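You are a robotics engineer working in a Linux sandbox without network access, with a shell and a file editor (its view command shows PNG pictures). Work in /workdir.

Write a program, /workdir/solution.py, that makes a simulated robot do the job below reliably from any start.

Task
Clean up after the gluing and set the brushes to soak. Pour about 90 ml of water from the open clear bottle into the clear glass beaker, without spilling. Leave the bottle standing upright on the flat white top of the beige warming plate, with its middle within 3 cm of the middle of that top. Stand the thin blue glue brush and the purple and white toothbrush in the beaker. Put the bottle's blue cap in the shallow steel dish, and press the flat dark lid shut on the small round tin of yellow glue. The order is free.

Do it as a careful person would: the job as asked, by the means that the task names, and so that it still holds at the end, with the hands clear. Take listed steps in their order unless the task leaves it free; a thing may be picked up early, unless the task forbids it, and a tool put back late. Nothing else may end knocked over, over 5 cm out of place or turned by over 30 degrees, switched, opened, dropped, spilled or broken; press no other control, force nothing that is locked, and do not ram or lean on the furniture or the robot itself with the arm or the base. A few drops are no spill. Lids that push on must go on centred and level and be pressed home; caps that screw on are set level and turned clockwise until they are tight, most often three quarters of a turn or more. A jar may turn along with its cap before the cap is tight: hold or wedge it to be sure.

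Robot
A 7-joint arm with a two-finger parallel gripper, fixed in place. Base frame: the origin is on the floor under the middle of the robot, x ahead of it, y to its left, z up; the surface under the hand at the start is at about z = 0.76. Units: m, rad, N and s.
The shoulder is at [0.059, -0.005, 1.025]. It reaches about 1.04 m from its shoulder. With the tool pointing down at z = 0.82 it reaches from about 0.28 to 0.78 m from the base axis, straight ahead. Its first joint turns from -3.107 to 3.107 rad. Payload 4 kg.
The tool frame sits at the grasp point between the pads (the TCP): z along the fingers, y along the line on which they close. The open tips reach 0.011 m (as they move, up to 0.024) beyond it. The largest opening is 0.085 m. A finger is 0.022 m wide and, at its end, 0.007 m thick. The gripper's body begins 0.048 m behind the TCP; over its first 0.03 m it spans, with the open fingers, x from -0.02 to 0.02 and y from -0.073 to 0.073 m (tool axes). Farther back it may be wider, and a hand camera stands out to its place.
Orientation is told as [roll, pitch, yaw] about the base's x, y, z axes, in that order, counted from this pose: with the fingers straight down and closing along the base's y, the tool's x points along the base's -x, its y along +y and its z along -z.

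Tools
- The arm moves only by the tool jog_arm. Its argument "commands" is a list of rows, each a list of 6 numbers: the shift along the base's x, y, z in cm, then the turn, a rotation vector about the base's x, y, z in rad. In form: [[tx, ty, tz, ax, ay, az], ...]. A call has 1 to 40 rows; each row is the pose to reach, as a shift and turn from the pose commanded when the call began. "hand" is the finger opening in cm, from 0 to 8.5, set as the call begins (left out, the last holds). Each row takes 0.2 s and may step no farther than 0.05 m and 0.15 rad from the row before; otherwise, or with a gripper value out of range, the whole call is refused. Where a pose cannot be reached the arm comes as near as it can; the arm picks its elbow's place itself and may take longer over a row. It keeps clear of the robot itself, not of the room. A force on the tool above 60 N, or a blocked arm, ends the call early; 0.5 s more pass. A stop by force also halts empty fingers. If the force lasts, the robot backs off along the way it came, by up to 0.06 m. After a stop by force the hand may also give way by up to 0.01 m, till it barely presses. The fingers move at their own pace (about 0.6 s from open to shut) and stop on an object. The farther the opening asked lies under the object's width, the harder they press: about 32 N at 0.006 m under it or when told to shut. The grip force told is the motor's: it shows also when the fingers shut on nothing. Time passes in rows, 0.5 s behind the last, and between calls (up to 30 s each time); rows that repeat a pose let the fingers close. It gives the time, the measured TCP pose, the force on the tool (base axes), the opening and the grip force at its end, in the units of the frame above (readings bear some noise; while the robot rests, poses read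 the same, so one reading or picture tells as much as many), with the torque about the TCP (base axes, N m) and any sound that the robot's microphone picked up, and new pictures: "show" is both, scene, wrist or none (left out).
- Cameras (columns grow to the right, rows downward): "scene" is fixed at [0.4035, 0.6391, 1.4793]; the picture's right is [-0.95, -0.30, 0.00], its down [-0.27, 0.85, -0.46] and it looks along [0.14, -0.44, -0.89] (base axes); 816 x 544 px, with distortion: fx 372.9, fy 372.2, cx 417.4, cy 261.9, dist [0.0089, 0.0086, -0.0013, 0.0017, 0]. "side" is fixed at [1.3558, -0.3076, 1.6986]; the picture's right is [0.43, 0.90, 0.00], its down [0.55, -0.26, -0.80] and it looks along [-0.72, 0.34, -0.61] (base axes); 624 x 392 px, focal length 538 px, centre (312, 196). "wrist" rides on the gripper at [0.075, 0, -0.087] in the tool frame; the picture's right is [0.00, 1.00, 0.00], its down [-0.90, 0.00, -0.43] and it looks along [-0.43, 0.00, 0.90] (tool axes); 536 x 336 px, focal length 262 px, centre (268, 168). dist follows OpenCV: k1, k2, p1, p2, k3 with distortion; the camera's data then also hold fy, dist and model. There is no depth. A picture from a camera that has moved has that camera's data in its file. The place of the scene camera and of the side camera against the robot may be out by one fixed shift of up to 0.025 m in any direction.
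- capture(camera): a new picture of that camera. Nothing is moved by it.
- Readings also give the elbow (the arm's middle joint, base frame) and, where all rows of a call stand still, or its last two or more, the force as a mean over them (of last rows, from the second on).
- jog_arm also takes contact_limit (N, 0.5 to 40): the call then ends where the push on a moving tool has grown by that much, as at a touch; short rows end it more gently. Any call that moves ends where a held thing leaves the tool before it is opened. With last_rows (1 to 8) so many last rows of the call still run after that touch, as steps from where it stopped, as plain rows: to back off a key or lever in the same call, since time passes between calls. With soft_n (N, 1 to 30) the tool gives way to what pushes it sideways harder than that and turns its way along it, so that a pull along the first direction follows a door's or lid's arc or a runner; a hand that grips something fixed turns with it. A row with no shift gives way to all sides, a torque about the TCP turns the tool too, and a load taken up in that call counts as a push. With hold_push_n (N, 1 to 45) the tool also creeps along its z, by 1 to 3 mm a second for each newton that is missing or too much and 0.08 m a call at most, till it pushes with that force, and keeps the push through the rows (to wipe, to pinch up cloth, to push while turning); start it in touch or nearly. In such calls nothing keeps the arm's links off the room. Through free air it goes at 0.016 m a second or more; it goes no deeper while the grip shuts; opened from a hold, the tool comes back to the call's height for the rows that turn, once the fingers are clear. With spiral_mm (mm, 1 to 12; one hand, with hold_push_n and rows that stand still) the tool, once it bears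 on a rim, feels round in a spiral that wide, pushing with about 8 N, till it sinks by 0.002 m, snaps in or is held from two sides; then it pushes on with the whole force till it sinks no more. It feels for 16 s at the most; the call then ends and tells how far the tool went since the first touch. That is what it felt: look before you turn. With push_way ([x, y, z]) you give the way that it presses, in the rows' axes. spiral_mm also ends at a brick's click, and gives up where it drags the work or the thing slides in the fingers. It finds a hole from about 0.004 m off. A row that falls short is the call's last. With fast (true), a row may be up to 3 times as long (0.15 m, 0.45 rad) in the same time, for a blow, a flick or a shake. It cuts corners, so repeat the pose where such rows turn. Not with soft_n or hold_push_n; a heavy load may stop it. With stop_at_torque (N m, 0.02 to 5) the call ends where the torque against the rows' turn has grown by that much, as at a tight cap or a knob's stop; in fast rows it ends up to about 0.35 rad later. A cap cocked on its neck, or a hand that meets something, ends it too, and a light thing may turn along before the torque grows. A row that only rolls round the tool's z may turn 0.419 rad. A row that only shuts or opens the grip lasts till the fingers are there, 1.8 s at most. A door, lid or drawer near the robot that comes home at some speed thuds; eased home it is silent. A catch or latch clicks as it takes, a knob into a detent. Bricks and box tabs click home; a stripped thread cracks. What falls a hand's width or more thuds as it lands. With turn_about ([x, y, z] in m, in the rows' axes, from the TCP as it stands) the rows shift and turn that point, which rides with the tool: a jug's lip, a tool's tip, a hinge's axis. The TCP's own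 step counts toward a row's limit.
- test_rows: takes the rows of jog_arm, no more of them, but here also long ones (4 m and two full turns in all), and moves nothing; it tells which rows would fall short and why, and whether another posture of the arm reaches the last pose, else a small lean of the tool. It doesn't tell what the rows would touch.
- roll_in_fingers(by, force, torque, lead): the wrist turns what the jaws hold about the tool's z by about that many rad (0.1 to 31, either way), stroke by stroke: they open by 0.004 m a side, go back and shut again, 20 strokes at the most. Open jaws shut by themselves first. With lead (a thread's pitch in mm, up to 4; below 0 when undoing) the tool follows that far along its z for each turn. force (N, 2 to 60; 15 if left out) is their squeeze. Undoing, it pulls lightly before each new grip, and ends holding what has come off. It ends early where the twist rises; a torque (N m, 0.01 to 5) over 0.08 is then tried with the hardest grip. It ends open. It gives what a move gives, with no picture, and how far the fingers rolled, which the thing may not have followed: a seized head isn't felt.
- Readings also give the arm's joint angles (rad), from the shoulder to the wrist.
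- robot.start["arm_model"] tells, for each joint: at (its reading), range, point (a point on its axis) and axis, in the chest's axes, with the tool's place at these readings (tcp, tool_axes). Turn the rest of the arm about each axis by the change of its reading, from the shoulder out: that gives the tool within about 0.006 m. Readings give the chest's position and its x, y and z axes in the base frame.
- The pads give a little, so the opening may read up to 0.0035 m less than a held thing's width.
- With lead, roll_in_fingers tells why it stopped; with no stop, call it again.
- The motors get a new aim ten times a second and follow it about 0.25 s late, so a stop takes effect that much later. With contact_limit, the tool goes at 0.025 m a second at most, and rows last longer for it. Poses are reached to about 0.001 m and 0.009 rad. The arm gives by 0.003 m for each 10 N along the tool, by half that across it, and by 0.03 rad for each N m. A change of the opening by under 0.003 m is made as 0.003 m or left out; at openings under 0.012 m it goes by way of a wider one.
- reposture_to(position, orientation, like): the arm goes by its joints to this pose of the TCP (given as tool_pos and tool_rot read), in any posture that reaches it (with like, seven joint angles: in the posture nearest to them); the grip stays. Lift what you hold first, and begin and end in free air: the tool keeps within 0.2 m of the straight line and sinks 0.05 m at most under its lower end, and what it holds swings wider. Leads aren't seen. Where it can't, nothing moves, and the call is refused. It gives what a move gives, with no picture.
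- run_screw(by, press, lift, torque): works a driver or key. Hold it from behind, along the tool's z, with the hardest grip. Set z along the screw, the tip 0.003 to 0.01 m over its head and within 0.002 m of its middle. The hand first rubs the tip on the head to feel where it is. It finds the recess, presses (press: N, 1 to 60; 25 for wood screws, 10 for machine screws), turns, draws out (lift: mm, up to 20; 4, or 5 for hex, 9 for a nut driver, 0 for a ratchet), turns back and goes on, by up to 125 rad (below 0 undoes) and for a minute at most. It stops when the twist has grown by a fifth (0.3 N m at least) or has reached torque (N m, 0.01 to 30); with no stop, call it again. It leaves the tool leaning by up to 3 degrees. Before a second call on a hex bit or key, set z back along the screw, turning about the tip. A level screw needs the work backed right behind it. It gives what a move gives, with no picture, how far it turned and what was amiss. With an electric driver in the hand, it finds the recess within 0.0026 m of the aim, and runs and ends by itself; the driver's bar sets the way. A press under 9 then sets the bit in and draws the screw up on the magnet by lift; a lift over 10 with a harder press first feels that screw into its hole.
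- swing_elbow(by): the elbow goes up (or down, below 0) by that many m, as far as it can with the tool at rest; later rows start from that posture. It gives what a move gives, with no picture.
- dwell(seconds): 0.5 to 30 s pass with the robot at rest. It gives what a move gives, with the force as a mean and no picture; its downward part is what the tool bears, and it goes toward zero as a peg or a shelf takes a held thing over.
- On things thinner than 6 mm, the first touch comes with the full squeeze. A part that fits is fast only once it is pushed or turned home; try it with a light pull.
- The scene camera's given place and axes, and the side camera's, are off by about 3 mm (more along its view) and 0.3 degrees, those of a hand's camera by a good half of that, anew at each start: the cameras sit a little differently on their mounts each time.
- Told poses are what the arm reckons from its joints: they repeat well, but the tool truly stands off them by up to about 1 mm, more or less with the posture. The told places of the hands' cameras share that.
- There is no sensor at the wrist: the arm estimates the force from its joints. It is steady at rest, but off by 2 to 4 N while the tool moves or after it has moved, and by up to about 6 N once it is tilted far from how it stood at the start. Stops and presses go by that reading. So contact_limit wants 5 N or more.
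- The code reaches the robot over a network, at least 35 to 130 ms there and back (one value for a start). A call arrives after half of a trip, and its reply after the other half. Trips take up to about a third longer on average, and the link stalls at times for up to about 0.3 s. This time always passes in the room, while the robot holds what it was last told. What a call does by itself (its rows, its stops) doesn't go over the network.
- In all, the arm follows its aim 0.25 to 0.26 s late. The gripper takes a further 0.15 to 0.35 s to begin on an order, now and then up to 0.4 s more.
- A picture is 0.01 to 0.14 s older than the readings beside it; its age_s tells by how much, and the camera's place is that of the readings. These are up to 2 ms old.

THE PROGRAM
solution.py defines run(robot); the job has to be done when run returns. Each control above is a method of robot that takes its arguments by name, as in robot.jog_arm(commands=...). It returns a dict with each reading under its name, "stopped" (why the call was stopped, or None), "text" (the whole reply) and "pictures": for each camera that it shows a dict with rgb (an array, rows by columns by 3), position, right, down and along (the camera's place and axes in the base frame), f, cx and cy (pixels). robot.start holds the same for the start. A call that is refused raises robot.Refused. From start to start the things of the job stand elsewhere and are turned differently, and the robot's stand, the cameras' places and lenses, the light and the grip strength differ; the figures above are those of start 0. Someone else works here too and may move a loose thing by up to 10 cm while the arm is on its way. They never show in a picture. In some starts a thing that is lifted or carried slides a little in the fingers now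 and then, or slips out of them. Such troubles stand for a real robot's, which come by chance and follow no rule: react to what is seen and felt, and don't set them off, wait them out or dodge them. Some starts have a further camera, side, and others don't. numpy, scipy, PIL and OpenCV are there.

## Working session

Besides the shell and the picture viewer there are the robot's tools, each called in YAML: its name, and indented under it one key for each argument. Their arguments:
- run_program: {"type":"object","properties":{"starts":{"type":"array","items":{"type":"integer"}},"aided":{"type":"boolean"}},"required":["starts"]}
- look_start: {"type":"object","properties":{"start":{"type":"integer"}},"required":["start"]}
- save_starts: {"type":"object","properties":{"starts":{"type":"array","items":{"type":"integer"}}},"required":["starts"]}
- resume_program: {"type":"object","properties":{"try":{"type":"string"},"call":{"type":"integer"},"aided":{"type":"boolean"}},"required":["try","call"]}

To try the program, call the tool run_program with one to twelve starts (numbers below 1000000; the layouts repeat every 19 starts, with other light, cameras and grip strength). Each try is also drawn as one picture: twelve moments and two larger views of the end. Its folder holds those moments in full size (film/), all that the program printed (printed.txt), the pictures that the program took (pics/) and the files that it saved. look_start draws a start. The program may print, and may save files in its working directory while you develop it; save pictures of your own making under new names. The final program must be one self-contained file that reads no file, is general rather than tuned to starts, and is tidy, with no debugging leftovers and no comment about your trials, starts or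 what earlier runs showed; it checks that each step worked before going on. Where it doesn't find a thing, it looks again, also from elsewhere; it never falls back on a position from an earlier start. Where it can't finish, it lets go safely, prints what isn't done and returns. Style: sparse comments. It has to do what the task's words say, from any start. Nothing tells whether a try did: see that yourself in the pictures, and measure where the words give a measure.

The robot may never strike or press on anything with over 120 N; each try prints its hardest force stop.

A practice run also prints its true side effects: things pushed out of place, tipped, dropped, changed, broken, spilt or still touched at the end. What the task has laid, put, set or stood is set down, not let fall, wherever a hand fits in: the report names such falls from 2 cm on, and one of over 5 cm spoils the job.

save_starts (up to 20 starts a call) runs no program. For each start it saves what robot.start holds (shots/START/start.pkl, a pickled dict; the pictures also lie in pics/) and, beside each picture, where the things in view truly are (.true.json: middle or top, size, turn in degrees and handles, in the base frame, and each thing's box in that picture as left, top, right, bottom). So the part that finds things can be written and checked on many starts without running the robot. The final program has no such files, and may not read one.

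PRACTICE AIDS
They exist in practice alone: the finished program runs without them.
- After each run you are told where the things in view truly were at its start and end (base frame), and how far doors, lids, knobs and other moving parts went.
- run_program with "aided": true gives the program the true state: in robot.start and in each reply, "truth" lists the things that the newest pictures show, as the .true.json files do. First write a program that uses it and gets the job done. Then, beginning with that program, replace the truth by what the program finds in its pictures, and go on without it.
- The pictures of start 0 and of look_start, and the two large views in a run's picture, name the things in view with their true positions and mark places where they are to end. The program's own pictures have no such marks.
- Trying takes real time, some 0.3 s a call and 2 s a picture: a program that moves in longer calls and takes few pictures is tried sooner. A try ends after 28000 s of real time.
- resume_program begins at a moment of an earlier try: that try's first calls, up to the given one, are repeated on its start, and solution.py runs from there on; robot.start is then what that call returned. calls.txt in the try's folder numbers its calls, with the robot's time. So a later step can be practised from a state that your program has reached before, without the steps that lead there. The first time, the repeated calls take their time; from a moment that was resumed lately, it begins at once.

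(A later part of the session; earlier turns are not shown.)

```bash
cd /workdir && cat src/g_hand.py src/h_job.py | head -c 29000
```

```text
# ---------------------------------------------------------------- taking up and setting down

NODS = [0.0, 0.5]


def pinch(xy, head, lean, width, low):
    """The tool pose that puts the pads round a flat thing with their lowest corner at the height `low`."""
    tip = tip_reach(width)
    back = tip * np.sin(lean) - 0.011 * np.cos(lean) * np.clip(lean / 0.7, -1, 1)
    height = low + tip * np.cos(lean) + 0.011 * np.abs(np.sin(lean))
    return at_height((0, 0), height) + np.r_[xy, 0] - back[..., None] * heading(head), hand_frame(head, lean)


def width_of(name):
    return STICK[name].width if name in STICK else 2 * ROUND[name].radius


class Hand(Bench):
    def holds(self):
        return abs(self.gap - width_of(self.load)) < 0.006 and self.last["finger_force"] > 5

    def check_hold(self):
        if not self.holds():
            raise Failed(f"the {self.load} isn't in the fingers")

    def balls(self):
        return with_load(hand_balls(self.gap), self.load, self.held)

    def carrying(self, place):
        """The tool pose that has the held thing at that place."""
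        return compose(place, inverse(self.held))

    def carried(self):
        return compose(self.measured(), self.held)

    def refit(self, view):
        self.check_hold()
        fit = fit_lid if self.load == "lid" else fit_bottle
        self.held = fit(view, self.measured(), self.held) or self.held

    def close_on(self, name, pose, opening=OPEN):
        if opening < OPEN:
            self.grip(opening)
        self.trail.append(self.pose)
        if not self.attempt(pose, step=0.005, contact_limit=9):
            self.stale.add(name)
            raise Failed(f"the hand met something on its way to the {name}")
        self.grip(0.0)
        place = self.place_of(name)
        if name in ROUND:
            place = place[0], about_z(bearing(pose[1][:, 0]))
        self.load, self.held = name, compose(inverse(self.measured()), place)
        self.held[0][1] = 0.0
        del self.room.cylinders[name]
        self.check_hold()

    def touch_down(self, pose):
        self.step_to(raised(pose, 0.014), step=0.02)
        self.check_hold()
        self.attempt(raised(pose, -0.008), step=0.002, contact_limit=6)
        self.check_hold()

    def release(self, spot, room=0.016):
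        name, self.load = self.load, None
        self.grip(self.gap + room)
        if spot:
            self.note(name, spot)

    def bringings(self, name, held, target, height, distance):
        """Legs for carrying a flat thing up to another, looking at that from the distance, and laying it on it."""
        xy, balls = self.spots[target].xy, with_load(hand_balls(width_of(name)), name, held)
        head, farther = grid(HEADS, [0.0, 0.035, 0.07])
        down = compose((at_height(xy, height), about_z(head)), inverse(held))
        view = sighting(down[1], at_height(xy, 0.02), (distance + farther)[:, None], up=0.28)
        return [Leg(self.overhead(view), balls, [name]), Leg(view, balls, [name]), Leg(raised(down, 0.05), balls, [name]),
                Leg(down, hand_balls(width_of(name) + 0.016), [name, target])], 4 * farther

    def fetch(self, name, low, target, height, distance):
        """Picks up a flat round thing and takes it near another. Returns the pose in which it rests on that."""
        width, leans = width_of(name), np.arange(0, 0.85, 0.1)
        grips = inverse(pinch((0, 0), 0 * leans, leans, width, low))
        ease = [self.ease(*self.bringings(name, compose(take(grips, i), (TABLE * UP, np.eye(3))), target, height, distance))
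                for i in range(len(leans))]
        head, lean = grid(HEADS, leans)

        def plan():
            xy, _, lift = self.spots[name]
            grasp = pinch(xy, head, lean, width, low + lift)
            hover = raised(grasp, 0.06)
            return [Leg(self.overhead(hover), hand_balls(OPEN)), Leg(hover, hand_balls(OPEN), [name]),
                    Leg(grasp, hand_balls(min(width + 0.022, OPEN)), [name])], 0.3 * lean - np.interp(lean, leans, ease)

        self.grip(OPEN)
        _, (grasp,) = self.approach(name, plan)
        self.close_on(name, grasp, width + 0.022)
        self.retreat()
        self.check_hold()
        return self.approach(target, lambda: self.bringings(name, self.held, target, height, distance))[1][-1]

    def settings(self, place, nod=0.0):
        """Legs for setting the held thing down at these places and drawing the hand off it."""
        down, balls = self.carrying(place), self.balls()
        empty = hand_balls(min(self.gap + 0.016, OPEN))
        hover, away = raised(down, 0.05), backed(down, 0.09) if self.load == "bottle" else raised(down, 0.05)
        return [Leg(self.overhead(nodded(hover, nod)), balls), Leg(hover, balls), Leg(down, empty), Leg(away, empty),
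                Leg(self.overhead(nodded(away, nod)), empty)]

    def set_down(self, spot):
        name = self.load
        angles, nod = grid([spot.angle] if name in STICK else HEADS, NODS if name == "bottle" else [0.0])
        legs = self.settings(place_at(name, spot._replace(angle=angles)), nod)
        index, (_, hover, down, away, above) = self.set_out(legs, 0.3 * nod, steady=name == "bottle")
        self.step_to(hover, step=0.025)
        if name == "bottle":
            self.refit(self.look())
            down = self.carrying(place_at(name, spot._replace(angle=angles[index])))
        self.touch_down(down)
        self.release(spot)
        self.trail = [above]
        self.go(away, step=0.015)
        self.retreat()

    def put_back(self):
        """Sets what is held down where it came from, or else on a free place near there."""
        home, body = self.spots[self.load], body_balls(self.load)
        offsets = np.r_[np.zeros((1, 3)), circle(0.02, 0.0, 6), circle(0.045, 0.0, 8), circle(0.075, 0.0, 10)]
        spots = [Spot(home.xy + offset[:2], home.angle) for offset in offsets]
        spots = [s for s in spots if self.room.clearance(placed(place_at(self.load, s), body[:, :3]), body[:, 3]) > 0]
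        for spot in [home] * (self.load == "bottle" and home.lift > 0) + spots:
            with suppress(NoWay):
                return self.set_down(spot)
        raise NoWay(f"there is no place for the {self.load}")

    def let_go(self):
        """Lowers what is held till it rests on something, and takes the hand off it."""
        (place, frame), name = self.carried(), self.load
        spot = Spot(place[:2], bearing(frame[:, 0]))
        down = self.carrying(place_at(name, spot))
        self.attempt((self.pose[0], down[1]), step=0.02)
        self.attempt(raised(down, -0.005), step=0.005, contact_limit=6)
        self.release(spot)
        self.stale.add(name)
        self.attempt(backed(self.pose, 0.09), self.overhead(backed(self.pose, 0.09)), step=0.015)

    def recover(self):
        """Gets the hand out, and what it holds back on the bench."""
        for _ in range(3):
            try:
                if self.load and not self.holds():
                    self.spots[self.load] = Spot(self.carried()[0][:2])
                    self.stale.add(self.load)
                    self.release(None, 0.03)
                self.retreat()
                return self.put_back() if self.load else None
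            except Failed:
                self.trail = self.trail[:-1]
        self.trail = []
        if self.load:
            self.let_go()


# ---------------------------------------------------------------- the job

WANTED_ML = 90.0
BOTTLE_GRIP, BOTTLE_LEAN, LOOK_TILT = 0.068, 0.96, 0.5
TWISTS = [-0.75, -0.4, 0.0, 0.4, 0.75]
DISH_FLOOR, TIN_RIM, LID_SEAT, SKIRT = 0.008, 0.02, 0.013, 0.0305


class Job(Hand):
    def __init__(self, robot):
        super().__init__(robot)
        self.poured, self.left, self.shut, self.standing = 0.0, None, False, {}

    # ---- water

    def pourings(self, held, head, side, twist):
        """Legs from a look past the bottle at the beaker to the steepest tilt over it, `twist` aside of the hand's heading."""
        xy, balls = self.spots["beaker"].xy, with_load(hand_balls(0.07), "bottle", held)
        over = [compose(bottle_over(xy, head + twist, tilt), inverse(spun(held, twist)))
                for tilt in np.linspace(LOOK_TILT, TILTS[-1], 8)]
        view = sighting(hand_frame(head, BOTTLE_LEAN - LOOK_TILT), at_height(xy, 0.02), 0.28, 0.62 * side)
        return [Leg(pose, balls) for pose in (self.overhead(view), view, raised(view, 0.04), over[0])
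                ] + [Leg(pose, balls, ["beaker"]) for pose in over[1:]]

    def pick_bottle(self, to_pour):
        pours = [np.linspace(-2.1, 2.1, 9), [-1, 1], TWISTS] if to_pour else [[0.0]] * 3
        head, nod, swing, side, twist = grid(HEADS, NODS, *pours)
        held = compose(inverse((BOTTLE_GRIP * UP, hand_frame(0.0, BOTTLE_LEAN))), (np.zeros(3), np.eye(3)))
        empty, full = hand_balls(OPEN), with_load(hand_balls(0.07), "bottle", held)

        def plan():
            xy, _, lift = self.spots["bottle"]
            grasp = np.tile(at_height(xy, lift + BOTTLE_GRIP), (len(head), 1)), hand_frame(head, BOTTLE_LEAN)
            far, near, lifted = backed(grasp, 0.1), backed(grasp, 0.05), raised(backed(grasp, 0.018), 0.04)
            legs = [Leg(near, empty), Leg(grasp, empty), Leg(lifted, hand_balls(0.07)),
                    Leg(self.overhead(nodded(lifted, nod)), full)]
            legs += self.pourings(held, head + swing, side, twist) if to_pour else []
            legs = [Leg(self.overhead(nodded(far, 0.45)), empty), Leg(far, empty)
                    ] + [leg._replace(skip=[*leg.skip, "bottle"]) for leg in legs]
            return legs, 0.03 * np.abs(swing) + 0.1 * nod + 0.15 * np.abs(twist)

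        self.grip(OPEN)
        _, (grasp, lifted, above, *_) = self.approach("bottle", plan, looks=2)
        self.close_on("bottle", grasp)
        self.trail = [above]
        self.go(lifted, step=0.01)
        self.retreat()
        self.refit(self.look())

    def tilted(self, head, tilt):
        """The tool pose for the bottle as it is held now, raised where the hand would come near the rim."""
        pose = self.carrying(bottle_over(self.spots["beaker"].xy, head, tilt))
        return raised(pose, np.clip(0.007 - self.room.hand_clearance(pose, hand_balls(self.gap)), 0, 0.03))

    def tilt(self, head, start, end, pace):
        self.go(*[self.tilted(head, tilt) for tilt in np.linspace(start, end, int(abs(end - start) / pace) + 2)[1:]])

    def watch(self):
        """A view that shows the bottle in the fingers and the beaker in its place."""
        view = self.look()
        self.refit(view)
        outline = np.r_[circle(0.021, 0.136), circle(0.036, 0.09), circle(0.036, 0.0)]
        if not rim_seen(view.without(placed(self.carried(), outline)), self.spots["beaker"].xy):
            self.stale.add("beaker")
            raise Failed("the beaker has left its place")
        return view

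    def flowing(self):
        first = self.look()
        self.robot.dwell(seconds=1)
        return stirring(first, self.watch(), placed(self.carried(), LIP)) > 5.5

    def pour_some(self, head):
        """Tilts till the water runs, then on by a little less than the bottle's shape says is wanted."""
        now = tilt_for(self.left + 25) if self.left else 1.0
        try:
            self.tilt(head, LOOK_TILT, now, 0.07)
            self.watch()
            while not self.left and now < TILTS[-1]:
                before, now = now, tilt_for(np.interp(now, TILTS, VOLUMES) - 15)
                self.tilt(head, before, now, 0.025)
                if self.flowing():
                    self.left = np.interp(now, TILTS, VOLUMES) + 7
            amount = (WANTED_ML - self.poured) * (0.87 if self.poured > 50 else 0.75)
            self.left, self.poured = max((self.left or 0) - amount, VOLUMES[-1]), self.poured + min(amount, self.left or 0)
            self.tilt(head, now, tilt_for(self.left), 0.006)
            self.robot.dwell(seconds=4)
        finally:
            self.tilt(head, np.arccos(self.carried()[1][2, 2]), LOOK_TILT, 0.07)

    def pour(self):
        if self.standing:
            raise Failed("a brush stands in the way")
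        self.need("bottle", "beaker")
        self.pick_bottle(to_pour=True)
        head, side, twist = grid(HEADS, [-1, 1], TWISTS)
        index, (rise, *_) = self.approach("beaker", lambda: (self.pourings(self.held, head, side, twist), 0.15 * np.abs(twist)))
        beside, before, least, self.held = self.pose, self.view, self.poured, spun(self.held, twist[index])
        self.refit(before)
        for _ in range(5):
            self.step_to(rise, self.tilted(head[index] + twist[index], LOOK_TILT), step=0.025)
            self.pour_some(head[index] + twist[index])
            self.go(rise, beside, step=0.025)
            del self.trail[-2:]
            self.robot.dwell(seconds=1)
            held, expected = self.held, self.poured
            self.poured = gauge(before, self.watch(), self.spots["beaker"].xy, least)
            if self.held is not held:
                self.left += max(expected - self.poured, 0)
            if self.poured > WANTED_ML - 5 or self.left == VOLUMES[-1]:
                break
            self.left = self.left if self.poured > 10 else None
        self.retreat()
        if not self.enough_poured():
            raise Failed("too little water has come out")

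    def enough_poured(self):
        return self.poured > WANTED_ML - 12

    def park_bottle(self):
        if self.plate is None:
            raise Failed("the warming plate is nowhere to be seen")
        if not self.load:
            self.pick_bottle(to_pour=False)
        self.set_down(Spot(self.plate, lift=PLATE_HEIGHT))

    def bottle_parked(self):
        if self.load or self.plate is None or self.lying("bottle"):
            return False
        views = self.inspect(at_height(self.plate, 0.12))
        score, _, xy = find_plate(views, Patch.around(self.plate, 0.2, 0.003))
        self.plate = xy if score > 0.5 else self.plate
        seen = self.detect("bottle", views, Patch.around(self.plate, 0.14, 0.0015), 0.1, PLATE_HEIGHT)
        return seen and norm(self.spots["bottle"].xy - self.plate) < 0.022

    # ---- cap and lid

    def stow_cap(self):
        self.need("cap", "dish")
        down = self.fetch("cap", 0.009, "dish", DISH_FLOOR, 0.24)
        self.step_to(raised(down, 0.05))
        self.touch_down(down)
        self.release(Spot(self.spots["dish"].xy, lift=DISH_FLOOR))
        self.retreat()

    def cap_stowed(self):
        if self.lying("cap"):
            return False
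        views = self.revisit("dish", 0.02)
        return self.detect("cap", views, Patch.around(self.spots["dish"].xy, 0.055, 0.0015), lift=DISH_FLOOR)

    def hookings(self, xy, head):
        """Legs that hook one side of the tilted lid over the rim, draw the tin snug into it and lay the lid level."""
        way, scale = grid(np.arange(4) * np.pi / 2, [1.0, 0.65, 0.35])
        legs = []
        for ahead, height, tilt in (0.006, 0.03, 0.17), (0.006, -0.0035, 0.17), (-0.003, -0.0035, 0.17), (-0.0045, -0.004, 0):
            frame = about_z(head + way) @ about_y(scale * tilt)
            edge = at_height(xy, TIN_RIM + height) + (SKIRT + scale * ahead)[:, None] * heading(head + way)
            pose = self.carrying((edge - SKIRT * frame[..., 0], frame @ about_z(-way)))
            legs.append(Leg(pose, hand_balls(self.gap), ["tin"]) if legs else Leg(pose, self.balls()))
        return legs, 0.3 * (way == 0) + 1.5 * (1 - scale) ** 2

    def seat_lid(self):
        """Lays the lid over the tin's rim, from another side where it doesn't sink."""
        head = bearing(compose(self.fetch("lid", 0.0015, "tin", TIN_RIM, 0.17), self.held)[1][:, 0])
        beside, tried = self.pose, []
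        for _ in range(4):
            self.refit(self.view)
            legs, cost = self.hookings(fit_ring(self.view, self.spots["tin"].xy, *ROUND["tin"].rings[0][:2]), head)
            index, (_, *poses) = self.set_out(legs, cost + np.bincount(tried, minlength=len(cost)), steady=True)
            self.trail += [beside, raised(poses[-1], 0.05)]
            self.attempt(*poses, raised(poses[-1], -0.007), step=0.002, angle=0.03)
            self.check_hold()
            if "snap" in self.heard or self.carried()[0][2] < TABLE + TIN_RIM - 0.0032:
                return
            tried.append(index)
            self.go(self.trail.pop(), self.trail.pop(), step=0.015)
            if not self.confirm("tin"):
                break
        raise Failed("the lid doesn't go over the tin's rim")

    def press_lid(self):
        """Presses on the middle of the lid with shut fingers."""
        head, lean = grid(HEADS, [0.0, 0.2, 0.4, 0.6])

        def plan():
            top = pinch(self.spots["lid"].xy, head, lean, 0.0, LID_SEAT + ROUND["lid"].height)
            return [Leg(pose, hand_balls(0.05), ["lid", "tin"]) for pose in (self.overhead(top), raised(top, 0.06), top)], lean

        self.grip(OPEN)
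        _, (top,) = self.approach("lid", plan)
        self.grip(0.0)
        self.step_to(raised(top, 0.014), step=0.02)
        for depth in 0.012, 0.018, 0.024, 0.03:
            self.attempt(raised(top, -depth), step=0.002)
            self.shut = "snap" in self.heard or self.last["force"][2] > 27 and self.measured()[0][2] < top[0][2]
            if self.shut or self.last["force"][2] > 30:
                break
        self.retreat()

    def shut_tin(self):
        self.need("lid", "tin")
        self.heard = ""
        self.seat_lid()
        self.attempt(raised(self.pose, -0.009), step=0.002)
        self.shut, xy = "snap" in self.heard, self.carried()[0][:2]
        self.note("tin", Spot(xy))
        self.go(raised(self.measured(), 0.0005))
        self.release(Spot(xy, lift=LID_SEAT))
        self.retreat()
        if not self.shut:
            self.press_lid()

    def tin_shut(self):
        if self.lying("lid") or "tin" not in self.spots:
            return False
        xy = self.spots["tin"].xy
        views = self.inspect(at_height(xy, 0.02))
        return self.detect("lid", views, Patch.around(xy, 0.045, 0.001), lift=LID_SEAT) and self.shut

    # ---- brushes

    def stick_grasps(self, name, spot, along, lean, flip):
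        kind = STICK[name]
        place, frame = pinch(spot.xy, np.full(len(lean), spot.angle), lean, kind.width, 0.0012)
        grasp = place + along[:, None] * heading(spot.angle), frame @ about_z(flip)
        view = sighting(grasp[1], at_height(spot.xy, 0.0) + 0.065 * heading(spot.angle), 0.23, up=0.1)
        return [Leg(self.overhead(view), hand_balls(OPEN)), Leg(view, hand_balls(OPEN), [name]),
                Leg(raised(grasp, 0.05), hand_balls(0.032), [name]), Leg(grasp, hand_balls(0.03), [name])]

    def end_grasps(self, name, spot):
        """Ways of taking a stick by the end of its handle so that it can be stood in the beaker."""
        kind = STICK[name]
        along, lean, flip = grid(np.array([0.5, 1.0, 1.6]), np.arange(0.0, 0.8, 0.15), [0.0, np.pi])
        cost = 0.25 * np.abs(lean - 0.5) + 0.03 * flip + 0.08 * np.abs(along - 1)
        legs = self.stick_grasps(name, spot, np.minimum(along * 0.16 * kind.length, kind.length - 0.11), lean, flip)
        return legs, cost, lambda i: self.possible(*self.dips(name, compose(inverse(take(legs[-1].pose, i)), place_at(name, spot))))

    def any_grasps(self, name, spot):
        along, lean, flip = grid(np.arange(0.015, STICK[name].handle + 0.02, 0.012), np.arange(-0.9, 0.95, 0.15), [0.0, np.pi])
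        return self.stick_grasps(name, spot, along, lean, flip), 0.1 * np.abs(lean) + 2 * np.abs(along - 0.06)

    def pick_stick(self, name, grasps):
        self.grip(OPEN)
        _, (hover, grasp) = self.approach(name, lambda: grasps(name, self.spots[name]))
        self.grip(0.03)
        self.step_to(hover)
        self.close_on(name, grasp)
        self.retreat()
        self.check_hold()

    def lay_handy(self, name):
        """Lays the held stick on a free place among the other things, from which it can be taken by its end."""
        length = STICK[name].length
        corners = cv2.convexHull(np.float32(np.concatenate(self.ground)))
        x, y, angle = grid(*[np.arange(a, b, 0.025) for a, b in zip(corners.min(0)[0], corners.max(0)[0])], HEADS[::2])
        middle = np.c_[x, y, np.full(len(x), TABLE + 0.006)]
        points = middle[:, None] + np.linspace(-0.5, 0.5, 12)[:, None] * length * heading(angle)[:, None]
        inside = np.array([min(cv2.pointPolygonTest(corners, tuple(p[i, :2]), True) for i in (0, -1)) for p in points])
        free = (inside > 0) & (self.room.clearance(points, 0.007) > 0.01)
        ends, angle = points[free, 0], angle[free]
        cost = 0.2 * np.abs(wrap(angle - bearing(ends))) + 0.5 * np.abs(norm(ends[:, :2]) - 0.5)
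        found = []
        for index, _, _, score in self.ways(self.settings((ends, about_z(angle))), cost) if free.any() else ():
            spot = Spot(ends[index, :2], angle[index])
            ease = self.ease(*self.end_grasps(name, spot))
            found += [(score + ease, spot)] if ease > IMPOSSIBLE else []
            if len(found) == 12:
                break
        for _, spot in sorted(found, key=lambda f: -f[0]):
            with suppress(NoWay):
                return self.set_down(spot)
        raise NoWay(f"there is no better place for the {name}")

    def dips(self, name, held):
        """Ways of standing a stick in the beaker, bristles down."""
        kind, xy = STICK[name], self.spots["beaker"].xy
        head, slant, aside = grid(HEADS, [0.05, 0.2, 0.35], [-0.015, 0.015] if self.standing else [0.0])
        balls, empty = with_load(hand_balls(kind.width), name, held), hand_balls(0.03)
        frame = about_z(head) @ about_y(np.pi / 2 - slant)
        tip = at_height(xy, 0.006) + 0.04 * slant[:, None] * heading(head) + aside[:, None] * heading(head + np.pi / 2)
        down = compose((tip - kind.length * frame[..., 0], frame), inverse(held))
        cost = -0.3 * slant
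        for other in self.standing.values():
            shaft = tip[:, None] - np.linspace(0, kind.length, 12)[:, None] * frame[:, None, :, 0]
            offset = shaft[:, :, None] - (other + np.r_[xy, 0])
            cost = cost + 30 * np.maximum(0.016 - np.hypot(norm(offset[..., :2]), np.maximum(offset[..., 2], 0)).min((1, 2)), 0)
        view = sighting(hand_frame(bearing(down[1][..., 1]) + np.pi / 2, CAMERA_TILT), at_height(xy, 0.095), 0.26, 0.32, 0.1)
        hover, away = raised(down, 0.115 + 0.035 * len(self.standing)), backed(down, 0.04)
        return [Leg(self.overhead(view), balls, [name]), Leg(view, balls, [name]), Leg(hover, balls, [name]),
                Leg(down, empty), Leg(away, empty), Leg(raised(away, 0.115), empty)], cost

    def soak(self, name):
        self.need(name, "beaker")
        if not self.possible(*self.end_grasps(name, self.spots[name])):
            self.pick_stick(name, self.any_grasps)
            self.lay_handy(name)
        self.pick_stick(name, self.end_grasps)
        _, (hover, down, away, above) = self.approach("beaker", lambda: self.dips(name, self.held))
        self.step_to(hover)
        self.check_hold()
        self.step_to(raised(down, 0.1), step=0.02)
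        self.attempt(down, step=0.004, contact_limit=6)
        self.check_hold()
        if self.measured()[0][2] > down[0][2] + 0.025:
            raise Failed(f"the {name} doesn't go into the beaker")
        self.release(None)
        self.stale.add(name)
        self.trail[-1:] = [above]
        self.go(backed(self.pose, 0.04), step=0.015)
        self.retreat()

    def soaking(self, name):
        if self.lying(name):
            return False
        views = self.revisit("beaker", 0.08)
        xy = self.spots["beaker"].xy
        score, points = find_standing(views, xy, STICK[name])
        self.standing.pop(name, None)
        if score > 0.6:
            self.standing[name] = points - np.r_[xy, 0]
            self.room.cylinders[name] = [(p[:2], 0.008, p[2] - TABLE + 0.004) for p in points[12::2]]
        return name in self.standing
```

```bash
cd /workdir && sed -n '/def pour\b/,$p' src/h_job.py | tail -n 220; cat src/i_run.py
```

```text
            del self.trail[-2:]
            self.robot.dwell(seconds=1)
            held, expected = self.held, self.poured
            self.poured = gauge(before, self.watch(), self.spots["beaker"].xy, least)
            if self.held is not held:
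                self.left += max(expected - self.poured, 0)
            if self.poured > WANTED_ML - 5 or self.left == VOLUMES[-1]:
                break
            self.left = self.left if self.poured > 10 else None
        self.retreat()
        if not self.enough_poured():
            raise Failed("too little water has come out")

    def enough_poured(self):
        return self.poured > WANTED_ML - 12

    def park_bottle(self):
        if self.plate is None:
            raise Failed("the warming plate is nowhere to be seen")
        if not self.load:
            self.pick_bottle(to_pour=False)
        self.set_down(Spot(self.plate, lift=PLATE_HEIGHT))

    def bottle_parked(self):
        if self.load or self.plate is None or self.lying("bottle"):
            return False
        views = self.inspect(at_height(self.plate, 0.12))
        score, _, xy = find_plate(views, Patch.around(self.plate, 0.2, 0.003))
        self.plate = xy if score > 0.5 else self.plate
        seen = self.detect("bottle", views, Patch.around(self.plate, 0.14, 0.0015), 0.1, PLATE_HEIGHT)
        return seen and norm(self.spots["bottle"].xy - self.plate) < 0.022

    # ---- cap and lid

    def stow_cap(self):
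        self.need("cap", "dish")
        down = self.fetch("cap", 0.009, "dish", DISH_FLOOR, 0.24)
        self.step_to(raised(down, 0.05))
        self.touch_down(down)
        self.release(Spot(self.spots["dish"].xy, lift=DISH_FLOOR))
        self.retreat()

    def cap_stowed(self):
        if self.lying("cap"):
            return False
        views = self.revisit("dish", 0.02)
        return self.detect("cap", views, Patch.around(self.spots["dish"].xy, 0.055, 0.0015), lift=DISH_FLOOR)

    def hookings(self, xy, head):
        """Legs that hook one side of the tilted lid over the rim, draw the tin snug into it and lay the lid level."""
        way, scale = grid(np.arange(4) * np.pi / 2, [1.0, 0.65, 0.35])
        legs = []
        for ahead, height, tilt in (0.006, 0.03, 0.17), (0.006, -0.0035, 0.17), (-0.003, -0.0035, 0.17), (-0.0045, -0.004, 0):
            frame = about_z(head + way) @ about_y(scale * tilt)
            edge = at_height(xy, TIN_RIM + height) + (SKIRT + scale * ahead)[:, None] * heading(head + way)
            pose = self.carrying((edge - SKIRT * frame[..., 0], frame @ about_z(-way)))
            legs.append(Leg(pose, hand_balls(self.gap), ["tin"]) if legs else Leg(pose, self.balls()))
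        return legs, 0.3 * (way == 0) + 1.5 * (1 - scale) ** 2

    def seat_lid(self):
        """Lays the lid over the tin's rim, from another side where it doesn't sink."""
        head = bearing(compose(self.fetch("lid", 0.0015, "tin", TIN_RIM, 0.17), self.held)[1][:, 0])
        beside, tried = self.pose, []
        for _ in range(4):
            self.refit(self.view)
            legs, cost = self.hookings(fit_ring(self.view, self.spots["tin"].xy, *ROUND["tin"].rings[0][:2]), head)
            index, (_, *poses) = self.set_out(legs, cost + np.bincount(tried, minlength=len(cost)), steady=True)
            self.trail += [beside, raised(poses[-1], 0.05)]
            self.attempt(*poses, raised(poses[-1], -0.007), step=0.002, angle=0.03)
            self.check_hold()
            if "snap" in self.heard or self.carried()[0][2] < TABLE + TIN_RIM - 0.0032:
                return
            tried.append(index)
            self.go(self.trail.pop(), self.trail.pop(), step=0.015)
            if not self.confirm("tin"):
                break
        raise Failed("the lid doesn't go over the tin's rim")

    def press_lid(self):
        """Presses on the middle of the lid with shut fingers."""
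        head, lean = grid(HEADS, [0.0, 0.2, 0.4, 0.6])

        def plan():
            top = pinch(self.spots["lid"].xy, head, lean, 0.0, LID_SEAT + ROUND["lid"].height)
            return [Leg(pose, hand_balls(0.05), ["lid", "tin"]) for pose in (self.overhead(top), raised(top, 0.06), top)], lean

        self.grip(OPEN)
        _, (top,) = self.approach("lid", plan)
        self.grip(0.0)
        self.step_to(raised(top, 0.014), step=0.02)
        for depth in 0.012, 0.018, 0.024, 0.03:
            self.attempt(raised(top, -depth), step=0.002)
            self.shut = "snap" in self.heard or self.last["force"][2] > 27 and self.measured()[0][2] < top[0][2]
            if self.shut or self.last["force"][2] > 30:
                break
        self.retreat()

    def shut_tin(self):
        self.need("lid", "tin")
        self.heard = ""
        self.seat_lid()
        self.attempt(raised(self.pose, -0.009), step=0.002)
        self.shut, xy = "snap" in self.heard, self.carried()[0][:2]
        self.note("tin", Spot(xy))
        self.go(raised(self.measured(), 0.0005))
        self.release(Spot(xy, lift=LID_SEAT))
        self.retreat()
        if not self.shut:
            self.press_lid()

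    def tin_shut(self):
        if self.lying("lid") or "tin" not in self.spots:
            return False
        xy = self.spots["tin"].xy
        views = self.inspect(at_height(xy, 0.02))
        return self.detect("lid", views, Patch.around(xy, 0.045, 0.001), lift=LID_SEAT) and self.shut

    # ---- brushes

    def stick_grasps(self, name, spot, along, lean, flip):
        kind = STICK[name]
        place, frame = pinch(spot.xy, np.full(len(lean), spot.angle), lean, kind.width, 0.0012)
        grasp = place + along[:, None] * heading(spot.angle), frame @ about_z(flip)
        view = sighting(grasp[1], at_height(spot.xy, 0.0) + 0.065 * heading(spot.angle), 0.23, up=0.1)
        return [Leg(self.overhead(view), hand_balls(OPEN)), Leg(view, hand_balls(OPEN), [name]),
                Leg(raised(grasp, 0.05), hand_balls(0.032), [name]), Leg(grasp, hand_balls(0.03), [name])]

    def end_grasps(self, name, spot):
        """Ways of taking a stick by the end of its handle so that it can be stood in the beaker."""
        kind = STICK[name]
        along, lean, flip = grid(np.array([0.5, 1.0, 1.6]), np.arange(0.0, 0.8, 0.15), [0.0, np.pi])
        cost = 0.25 * np.abs(lean - 0.5) + 0.03 * flip + 0.08 * np.abs(along - 1)
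        legs = self.stick_grasps(name, spot, np.minimum(along * 0.16 * kind.length, kind.length - 0.11), lean, flip)
        return legs, cost, lambda i: self.possible(*self.dips(name, compose(inverse(take(legs[-1].pose, i)), place_at(name, spot))))

    def any_grasps(self, name, spot):
        along, lean, flip = grid(np.arange(0.015, STICK[name].handle + 0.02, 0.012), np.arange(-0.9, 0.95, 0.15), [0.0, np.pi])
        return self.stick_grasps(name, spot, along, lean, flip), 0.1 * np.abs(lean) + 2 * np.abs(along - 0.06)

    def pick_stick(self, name, grasps):
        self.grip(OPEN)
        _, (hover, grasp) = self.approach(name, lambda: grasps(name, self.spots[name]))
        self.grip(0.03)
        self.step_to(hover)
        self.close_on(name, grasp)
        self.retreat()
        self.check_hold()

    def lay_handy(self, name):
        """Lays the held stick on a free place among the other things, from which it can be taken by its end."""
        length = STICK[name].length
        corners = cv2.convexHull(np.float32(np.concatenate(self.ground)))
        x, y, angle = grid(*[np.arange(a, b, 0.025) for a, b in zip(corners.min(0)[0], corners.max(0)[0])], HEADS[::2])
        middle = np.c_[x, y, np.full(len(x), TABLE + 0.006)]
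        points = middle[:, None] + np.linspace(-0.5, 0.5, 12)[:, None] * length * heading(angle)[:, None]
        inside = np.array([min(cv2.pointPolygonTest(corners, tuple(p[i, :2]), True) for i in (0, -1)) for p in points])
        free = (inside > 0) & (self.room.clearance(points, 0.007) > 0.01)
        ends, angle = points[free, 0], angle[free]
        cost = 0.2 * np.abs(wrap(angle - bearing(ends))) + 0.5 * np.abs(norm(ends[:, :2]) - 0.5)
        found = []
        for index, _, _, score in self.ways(self.settings((ends, about_z(angle))), cost) if free.any() else ():
            spot = Spot(ends[index, :2], angle[index])
            ease = self.ease(*self.end_grasps(name, spot))
            found += [(score + ease, spot)] if ease > IMPOSSIBLE else []
            if len(found) == 12:
                break
        for _, spot in sorted(found, key=lambda f: -f[0]):
            with suppress(NoWay):
                return self.set_down(spot)
        raise NoWay(f"there is no better place for the {name}")

    def dips(self, name, held):
        """Ways of standing a stick in the beaker, bristles down."""
        kind, xy = STICK[name], self.spots["beaker"].xy
        head, slant, aside = grid(HEADS, [0.05, 0.2, 0.35], [-0.015, 0.015] if self.standing else [0.0])
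        balls, empty = with_load(hand_balls(kind.width), name, held), hand_balls(0.03)
        frame = about_z(head) @ about_y(np.pi / 2 - slant)
        tip = at_height(xy, 0.006) + 0.04 * slant[:, None] * heading(head) + aside[:, None] * heading(head + np.pi / 2)
        down = compose((tip - kind.length * frame[..., 0], frame), inverse(held))
        cost = -0.3 * slant
        for other in self.standing.values():
            shaft = tip[:, None] - np.linspace(0, kind.length, 12)[:, None] * frame[:, None, :, 0]
            offset = shaft[:, :, None] - (other + np.r_[xy, 0])
            cost = cost + 30 * np.maximum(0.016 - np.hypot(norm(offset[..., :2]), np.maximum(offset[..., 2], 0)).min((1, 2)), 0)
        view = sighting(hand_frame(bearing(down[1][..., 1]) + np.pi / 2, CAMERA_TILT), at_height(xy, 0.095), 0.26, 0.32, 0.1)
        hover, away = raised(down, 0.115 + 0.035 * len(self.standing)), backed(down, 0.04)
        return [Leg(self.overhead(view), balls, [name]), Leg(view, balls, [name]), Leg(hover, balls, [name]),
                Leg(down, empty), Leg(away, empty), Leg(raised(away, 0.115), empty)], cost

    def soak(self, name):
        self.need(name, "beaker")
        if not self.possible(*self.end_grasps(name, self.spots[name])):
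            self.pick_stick(name, self.any_grasps)
            self.lay_handy(name)
        self.pick_stick(name, self.end_grasps)
        _, (hover, down, away, above) = self.approach("beaker", lambda: self.dips(name, self.held))
        self.step_to(hover)
        self.check_hold()
        self.step_to(raised(down, 0.1), step=0.02)
        self.attempt(down, step=0.004, contact_limit=6)
        self.check_hold()
        if self.measured()[0][2] > down[0][2] + 0.025:
            raise Failed(f"the {name} doesn't go into the beaker")
        self.release(None)
        self.stale.add(name)
        self.trail[-1:] = [above]
        self.go(backed(self.pose, 0.04), step=0.015)
        self.retreat()

    def soaking(self, name):
        if self.lying(name):
            return False
        views = self.revisit("beaker", 0.08)
        xy = self.spots["beaker"].xy
        score, points = find_standing(views, xy, STICK[name])
        self.standing.pop(name, None)
        if score > 0.6:
            self.standing[name] = points - np.r_[xy, 0]
            self.room.cylinders[name] = [(p[:2], 0.008, p[2] - TABLE + 0.004) for p in points[12::2]]
        return name in self.standing

    # ---- the whole

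    def steps(self):
        """Each step with its check."""
        steps = {"pour the water": (self.pour, self.enough_poured),
                 "park the bottle": (self.park_bottle, self.bottle_parked),
                 "put the cap in the dish": (self.stow_cap, self.cap_stowed),
                 "shut the tin": (self.shut_tin, self.tin_shut)}
        for name in STICK:
            steps[f"stand the {name} in the beaker"] = partial(self.soak, name), partial(self.soaking, name)
        return steps

    def tried(self, action, title):
        """False if the action fails or says so."""
        try:
            result = action()
            return result is None or bool(result)
        except (Failed, self.robot.Refused) as trouble:
            print(f"{title}: {trouble}")
            self.recover()
            if isinstance(trouble, NoWay):
                self.room.leeway = min(self.room.leeway + 0.003, 0.006)
            return False

    def work(self):
        """Goes through the steps till all are found done in one round. Returns those that are not."""
        for tries in (3, 2, 1, 0):
            undone = []
            for title, (action, check) in self.steps().items():
                self.room.leeway = 0.0
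                if not self.tried(check, title):
                    undone.append(title)
                    waits = title.startswith("stand") and tries > 1 and not self.enough_poured()
                    for _ in range(0 if waits else tries):
                        self.tried(action, title)
                        if self.tried(check, title):
                            break
            if not undone:
                break
        return undone


def run(robot):
    job = Job(robot)
    undone = job.work() if job.tried(job.survey, "look round") else list(job.steps())
    print("Not done: " + "; ".join(undone) if undone else "The job is done.")
```

```bash
cd /workdir && cat src/f_bench.py src/c_view.py
```

```text
# ---------------------------------------------------------------- knowing the bench

Spot = namedtuple("Spot", "xy angle lift", defaults=[0.0, 0.0])
BENCH = (0.12, -0.75), (1.02, 0.8)
HEADS = np.arange(24) * np.pi / 12
OPEN = 0.085


def cell_for(name):
    return 0.003 if name in STICK else 0.0015


def body_balls(name):
    """Balls that cover a thing, in its own frame."""
    if name in STICK:
        return np.array([(x, 0, 0, 0.007) for x in np.arange(0.005, STICK[name].length, 0.012)])
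    radius, height = ROUND[name][:2]
    if name != "bottle":
        return np.c_[circle(radius - height / 2, height / 2, 10), np.full(10, height / 2)]
    walls = np.concatenate([circle(radius - 0.012, h, 8) for h in (0.012, 0.045, 0.08)])
    return np.r_[np.c_[walls, np.full(24, 0.012)], [[0, 0, 0.12, 0.02]]]


def with_load(balls, name, held):
    body = body_balls(name)
    return np.r_[balls, np.c_[placed(held, body[:, :3]), body[:, 3]]]


def place_at(name, spot):
    return at_height(spot.xy, spot.lift + (0.006 if name in STICK else 0.0)), about_z(spot.angle)


class Bench(Arm):
    """Keeps track of where the things are."""

    def __init__(self, robot):
        super().__init__(robot)
        self.spots, self.stale, self.trail, self.ground = {}, set(), [], []
        self.load = self.held = self.plate = self.view = None
        self.mount = np.zeros(3)

    def look(self):
        return View(self.robot.capture(camera="wrist")["pictures"]["wrist"], self.measured(), self.gap, self.mount)

    def look_past_load(self):
        self.view = self.look()
        return self.view.without(placed(self.pose, self.load_corners())) if self.load else self.view

    def load_corners(self):
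        balls = with_load(np.zeros((0, 4)), self.load, self.held)
        return (balls[:, None, :3] + 1.1 * balls[:, None, 3:] * np.r_[np.eye(3), -np.eye(3)]).reshape(-1, 3)

    def place_of(self, name):
        return place_at(name, self.spots[name])

    def note(self, name, spot):
        self.spots[name] = spot
        self.stale.discard(name)
        if name in STICK:
            steps = np.linspace(0.005, STICK[name].length - 0.005, 14)
            parts = [(spot.xy + s * heading(spot.angle)[:2], 0.008, 0.016) for s in steps]
        elif name == "bottle":
            parts = [(spot.xy, 0.036, 0.1), (spot.xy, 0.021, 0.137)]
        elif name == "dispenser":
            corners = spot.xy + 0.028 * heading(spot.angle + np.arange(1, 8, 2) * np.pi / 4)[:, :2]
            parts = [(spot.xy, 0.03, 0.076), (spot.xy, 0.025, 0.093)] + [(xy, 0.011, 0.076) for xy in corners]
        else:
            parts = [(spot.xy, *ROUND[name][:2])]
        self.room.cylinders[name] = [(xy, radius, top + spot.lift) for xy, radius, top in parts]
        if name != "bottle":
            self.ground += [xy + circle(radius, 0.0, 8)[:, :2] for xy, radius, _ in parts]

    def lying(self, name):
        """True if the thing is known to be on the bench itself."""
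        return name in self.spots and name not in self.stale and not self.spots[name].lift

    def best_round(self, name, views, patch, lift):
        """Place and score of a round thing, away from the others and rather where it was before."""
        kind, places = ROUND[name], patch.places()
        others = [other for other in ROUND if other not in (name, self.load) and self.lying(other) and not lift]
        score = plain = round_score(views, patch, kind, lift)
        if others and len(views) < 3:
            for other in others:
                radius, height = ROUND[other][:2]
                outline = placed(self.place_of(other), np.r_[circle(radius, 0.0), circle(radius, height)])
                views = [view.without(outline) for view in views]
            score = round_score(views, patch, kind, lift)
        for other in others:
            score = score * (norm(places - self.spots[other].xy) > ROUND[other].radius + 0.6 * kind.radius)
        near = patch.peak(plain * (norm(places - self.spots[name].xy) < 0.012)) if name in self.spots else (None, -1)
        return near if near[1] > 0.65 * score.max() else patch.peak(score)

    def detect(self, name, views, patch, margin=0.0, lift=0.0):
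        """Notes the thing if the views show it in the patch."""
        if name in STICK:
            score, xy, angle = find_stick(views, patch, STICK[name], self.spots.get(name, Spot(None)).angle)
            least = 0.28
        else:
            (xy, score), angle, least = self.best_round(name, views, patch, lift), 0.0, ROUND[name].least
        if score > least + margin:
            self.note(name, Spot(xy, angle, lift))
        else:
            self.stale.add(name)
        return score > least + margin

    def confirm(self, name):
        """Takes one look at the place where the thing should be, and around it."""
        xy, angle, lift = self.spots[name]
        views = [self.look_past_load()]
        if name in STICK:
            return self.detect(name, views, Patch.around(xy + STICK[name].handle / 2 * heading(angle)[:2], 0.17, 0.002), 0.05)
        return self.detect(name, views, Patch.around(xy, ROUND[name].radius + 0.13, 0.001), 0.05, lift)

    def scan_poses(self, turned=0.0):
        arcs = [(0.41, 0.15, np.linspace(1.27, -1.13, 7)), (0.53, CAMERA_TILT, np.linspace(-0.87, 1.5, 8)),
                (0.7, CAMERA_TILT, np.linspace(0.8, -0.5, 5))]
        for distance, lean, heads in arcs:
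            for head in heads + turned:
                frame = hand_frame(head, lean)
                yield at_height(self.kin.shoulder, 0.43) + distance * heading(head) - frame @ CAMERA_AT, frame

    def scan(self, poses):
        if self.load == "bottle":
            raise Failed("the bottle has to be set down for a look round")
        views = []
        for pose in poses:
            if self.reposture(pose, self.kin.posture(pose, np.zeros(1))[0]):
                views.append(self.look_past_load())
        if not views:
            raise Failed("the arm can't get a view of the bench")
        return views

    def seek(self, name, views):
        """Notes the thing wherever it is on the bench. A stick is first sought near the other things: pens look alike."""
        areas, known = [BENCH], [spot.xy for spot in self.spots.values()]
        if name in STICK and known:
            areas.insert(0, np.clip([np.min(known, 0) - 0.3, np.max(known, 0) + 0.3], *BENCH))
        return any(self.detect(name, views, Patch(*area, cell_for(name))) for area in areas)

    def survey(self):
        views, names = [], [*ROUND, *STICK]
        for turned in (0.0, 0.17):
            views += self.scan(self.scan_poses(turned))
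            self.mount = mount_error(views)
            views = [View(*view.shot, self.mount) for view in views]
            for name in names:
                if name not in self.spots:
                    self.seek(name, views)
            score, angle, xy = find_plate(views, Patch(*BENCH, 0.003))
            self.plate = xy if score > 0.5 else None
            if self.plate is not None and set(names) <= {"pot", "dispenser", *self.spots}:
                break
        if "dispenser" in self.spots:
            self.note("dispenser", self.spots["dispenser"]._replace(angle=angle))
        loose = [part[:2] for parts in self.room.cylinders.values() for part in parts]
        patch = Patch(*BENCH, 0.0025)
        self.room.furnish(patch, fixtures(views, patch, loose, xy[0] - 0.15))

    def search(self, name):
        """Looks for a thing that isn't where it was: near by first, then all over the bench."""
        if name in self.spots:
            xy = self.spots[name].xy
            poses = list(self.scan_poses())
            nearest = sorted(np.argsort([norm(p[:2] - xy) for p, _ in poses])[:6])
            if self.detect(name, self.scan([poses[i] for i in nearest]), Patch.around(xy, 0.27, cell_for(name))):
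                return
        if not self.seek(name, self.scan(self.scan_poses(0.08))):
            raise Failed(f"the {name} is nowhere to be seen")

    def need(self, *names):
        for name in names:
            if name not in self.spots or name in self.stale:
                self.search(name)

    def inspect(self, point):
        """Two views from above, a little to either side."""
        head, lean = grid(HEADS, [0.15, 0.3, CAMERA_TILT, 0.6])
        poses = [self.overhead(sighting(hand_frame(head, lean), point, 0.32, side, 0.15)) for side in (-0.2, 0.2)]
        away = norm(poses[0][0] + apply(poses[0][1], CAMERA_AT) - point - 0.3 * UP)
        cost = 2 * away + 0.05 * np.abs(wrap(head - bearing(point)))
        _, (_, second) = self.set_out([Leg(pose, hand_balls(OPEN)) for pose in poses], cost)
        views = [self.look()]
        self.go(second)
        return views + [self.look()]

    def revisit(self, name, height):
        """Two views of a vessel, wherever it stands by now."""
        for _ in range(3):
            self.need(name)
            xy = self.spots[name].xy
            views = self.inspect(at_height(xy, height))
            if not self.detect(name, views, Patch.around(xy, 0.07, 0.0015)) or norm(self.spots[name].xy - xy) > 0.012:
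                self.search(name)
            if norm(self.spots[name].xy - xy) < 0.012:
                return views
        raise Failed(f"the {name} doesn't stay where it was seen")

    def step_to(self, *poses, **options):
        self.trail += [self.pose, *poses[:-1]]
        self.go(*poses, **options)

    def retreat(self):
        while self.trail:
            self.go(self.trail[-1], step=0.025 if self.load == "bottle" else 0.035)
            self.trail.pop()

    def approach(self, name, plan, looks=1):
        """Moves the first legs of a plan, with a look at the thing after each. Returns the choice and the other legs."""
        blind = []
        for _ in range(4):
            self.need(name)
            planned, shift = self.place_of(name), (np.zeros(3), np.eye(3))
            legs, cost, *leads_on = plan()
            cost = cost + sum(norm(turn_of(legs[1].pose[1] @ frame.T)) < 0.4 for frame in blind)
            index, poses = self.set_out(legs, cost, *leads_on, steady=self.load == "bottle")
            for pose in poses[1:looks + 1]:
                self.step_to(compose(shift, pose))
                if not self.confirm(name):
                    blind.append(pose[1])
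                    break
                seen = self.place_of(name)
                shift = compose(seen, inverse(planned))
                clear = min(self.room.hand_clearance(compose(shift, p), *leg[1:]) for p, leg in zip(poses[1:], legs[1:]))
                if norm(seen[0] - planned[0]) > 0.012 or norm(turn_of(shift[1])) > 0.12 or clear < -0.002:
                    break
            else:
                return index, [compose(shift, pose) for pose in poses[looks + 1:]]
            self.retreat()
        self.stale.add(name)
        raise Failed(f"the {name} doesn't stay where it was seen")


# ---------------------------------------------------------------- pictures

class Patch:
    """A level grid over the bench; rows run along x, columns along y."""

    def __init__(self, low, high, cell):
        self.low, self.cell = np.array(low, float), cell
        self.shape = tuple(np.round((np.array(high) - self.low) / cell).astype(int) + 1)

    @classmethod
    def around(cls, xy, half, cell):
        return cls(np.array(xy[:2]) - half, np.array(xy[:2]) + half, cell)

    def place(self, index):
        return self.low + np.array(index, float) * self.cell

    def places(self):
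        return self.place(np.moveaxis(np.indices(self.shape), 0, -1))

    def peak(self, score):
        """Place and value of the highest score, between the cells."""
        index = np.array(np.unravel_index(np.argmax(score), score.shape))
        near = np.pad(score, 1, mode="edge")[index[0]:index[0] + 3, index[1]:index[1] + 3]
        shift = [0.5 * (a - c) / min(a - 2 * b + c, -1e-9) for a, b, c in (near[:, 1], near[1])]
        return self.place(index + np.clip(shift, -0.5, 0.5)), float(near[1, 1])


class View:
    """A picture of the hand camera, without the fingers."""

    def __init__(self, picture, pose, gap, mount=(0.0, 0.0, 0.0)):
        self.shot = picture, pose, gap
        self.rgb = np.ascontiguousarray(picture["rgb"]).astype(np.float32)
        self.position = picture["position"] + pose[1] @ mount
        axes = np.array([picture["right"], picture["down"], picture["along"]], float)
        self.focal = picture["f"]
        lens = np.array([[self.focal, 0, picture["cx"] - 0.5], [0, self.focal, picture["cy"] - 0.5], [0, 0, 1]])
        self.matrix = lens @ axes
        self.free = np.ones(self.rgb.shape[:2], np.float32)
        for outline in finger_outlines(gap):
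            self.hide(pose[0] + outline @ pose[1].T)

    def hide(self, points):
        cv2.fillConvexPoly(self.free, cv2.convexHull(np.round(self.pixels(points)).astype(np.int32)), 0)

    def without(self, points):
        other = copy.copy(self)
        other.free = self.free.copy()
        other.hide(points)
        return other

    def pixels(self, points):
        local = (points - self.position) @ self.matrix.T
        return local[..., :2] / np.maximum(local[..., 2:], 1e-3)

    def flat(self, image, patch, height):
        """The picture as it would lie on a level plane at that height."""
        origin = at_height(patch.low, height) - self.position
        warp = self.matrix @ np.array([[0, patch.cell, 0], [patch.cell, 0, 0], origin]).T
        return cv2.warpPerspective(image, warp, patch.shape[::-1], flags=cv2.INTER_LINEAR | cv2.WARP_INVERSE_MAP)

    def seen(self, patch, height):
        return (self.flat(self.free, patch, height) > 0.99).astype(np.float32)

    @staticmethod
    def sample(image, pixels):
        rows = pixels.astype(np.float32).reshape(len(pixels) if pixels.ndim > 2 else 1, -1, 2)
        values = cv2.remap(image, rows[..., 0], rows[..., 1], cv2.INTER_LINEAR)
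        return values.reshape(pixels.shape[:-1] + image.shape[2:])

    def at(self, image, points):
        return self.sample(image, self.pixels(points))


def finger_outlines(gap):
    tip, half = tip_reach(gap), gap / 2
    parts = [(0.013, half - 0.002, half + 0.01, tip - 0.04, tip + 0.002),
             (0.015, half - 0.002, half + 0.03, tip - 0.052, tip - 0.036),
             (0.021, half * 0.8, half + 0.04, -0.065, tip - 0.053), (0.02, 0, 0.06, -0.08, -0.06)]
    return [np.stack(grid([-x, x], [s * a, s * b], [c, d]), -1) for x, a, b, c, d in parts for s in (-1, 1)]


def edge_field(image, floor):
    """Twice the direction of the edge at each cell, as a vector that is long where the edge is clear."""
    dx, dy = (cv2.Scharr(image, -1, a, 1 - a, scale=1 / 32) for a in (0, 1))
    xx, yy, xy = (cv2.GaussianBlur((a * b).mean(-1), (0, 0), 0.8) for a, b in ((dx, dx), (dy, dy), (dx, dy)))
    return (xx - yy) / (xx + yy + floor ** 2), 2 * xy / (xx + yy + floor ** 2)


def ring_kernel(radius, cell, width=0.7):
    size = int(radius / cell) + 3
    x, y = np.mgrid[-size:size + 1, -size:size + 1]
    weight = np.exp(-0.5 * ((np.hypot(x, y) - radius / cell) / width) ** 2)
    return (weight / weight.sum()).astype(np.float32), 2 * np.arctan2(y, x).astype(np.float32)


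def spread(image, kernel):
    return cv2.filter2D(image, -1, kernel, borderType=cv2.BORDER_CONSTANT)


def ring_votes(views, patch, radius, height, floor=2.0):
    """Sum over the views of how well a level ring about each cell lies on edges, and the number of those views."""
    weight, angle = ring_kernel(radius, patch.cell)
    total, count = np.zeros(patch.shape, np.float32), np.zeros(patch.shape, np.float32)
    for view in views:
        seen = cv2.erode(view.seen(patch, height), np.ones((5, 5)))
        if not seen.any():
            continue
        box = ndimage.find_objects(seen.astype(int))[0]
        cosine, sine = edge_field(view.flat(view.rgb, patch, height)[box], floor)
        seen = seen[box]
        total[box] += spread(cosine * seen, weight * np.cos(angle)) + spread(sine * seen, weight * np.sin(angle))
        count[box] += spread(seen, weight)
    return total, count
```

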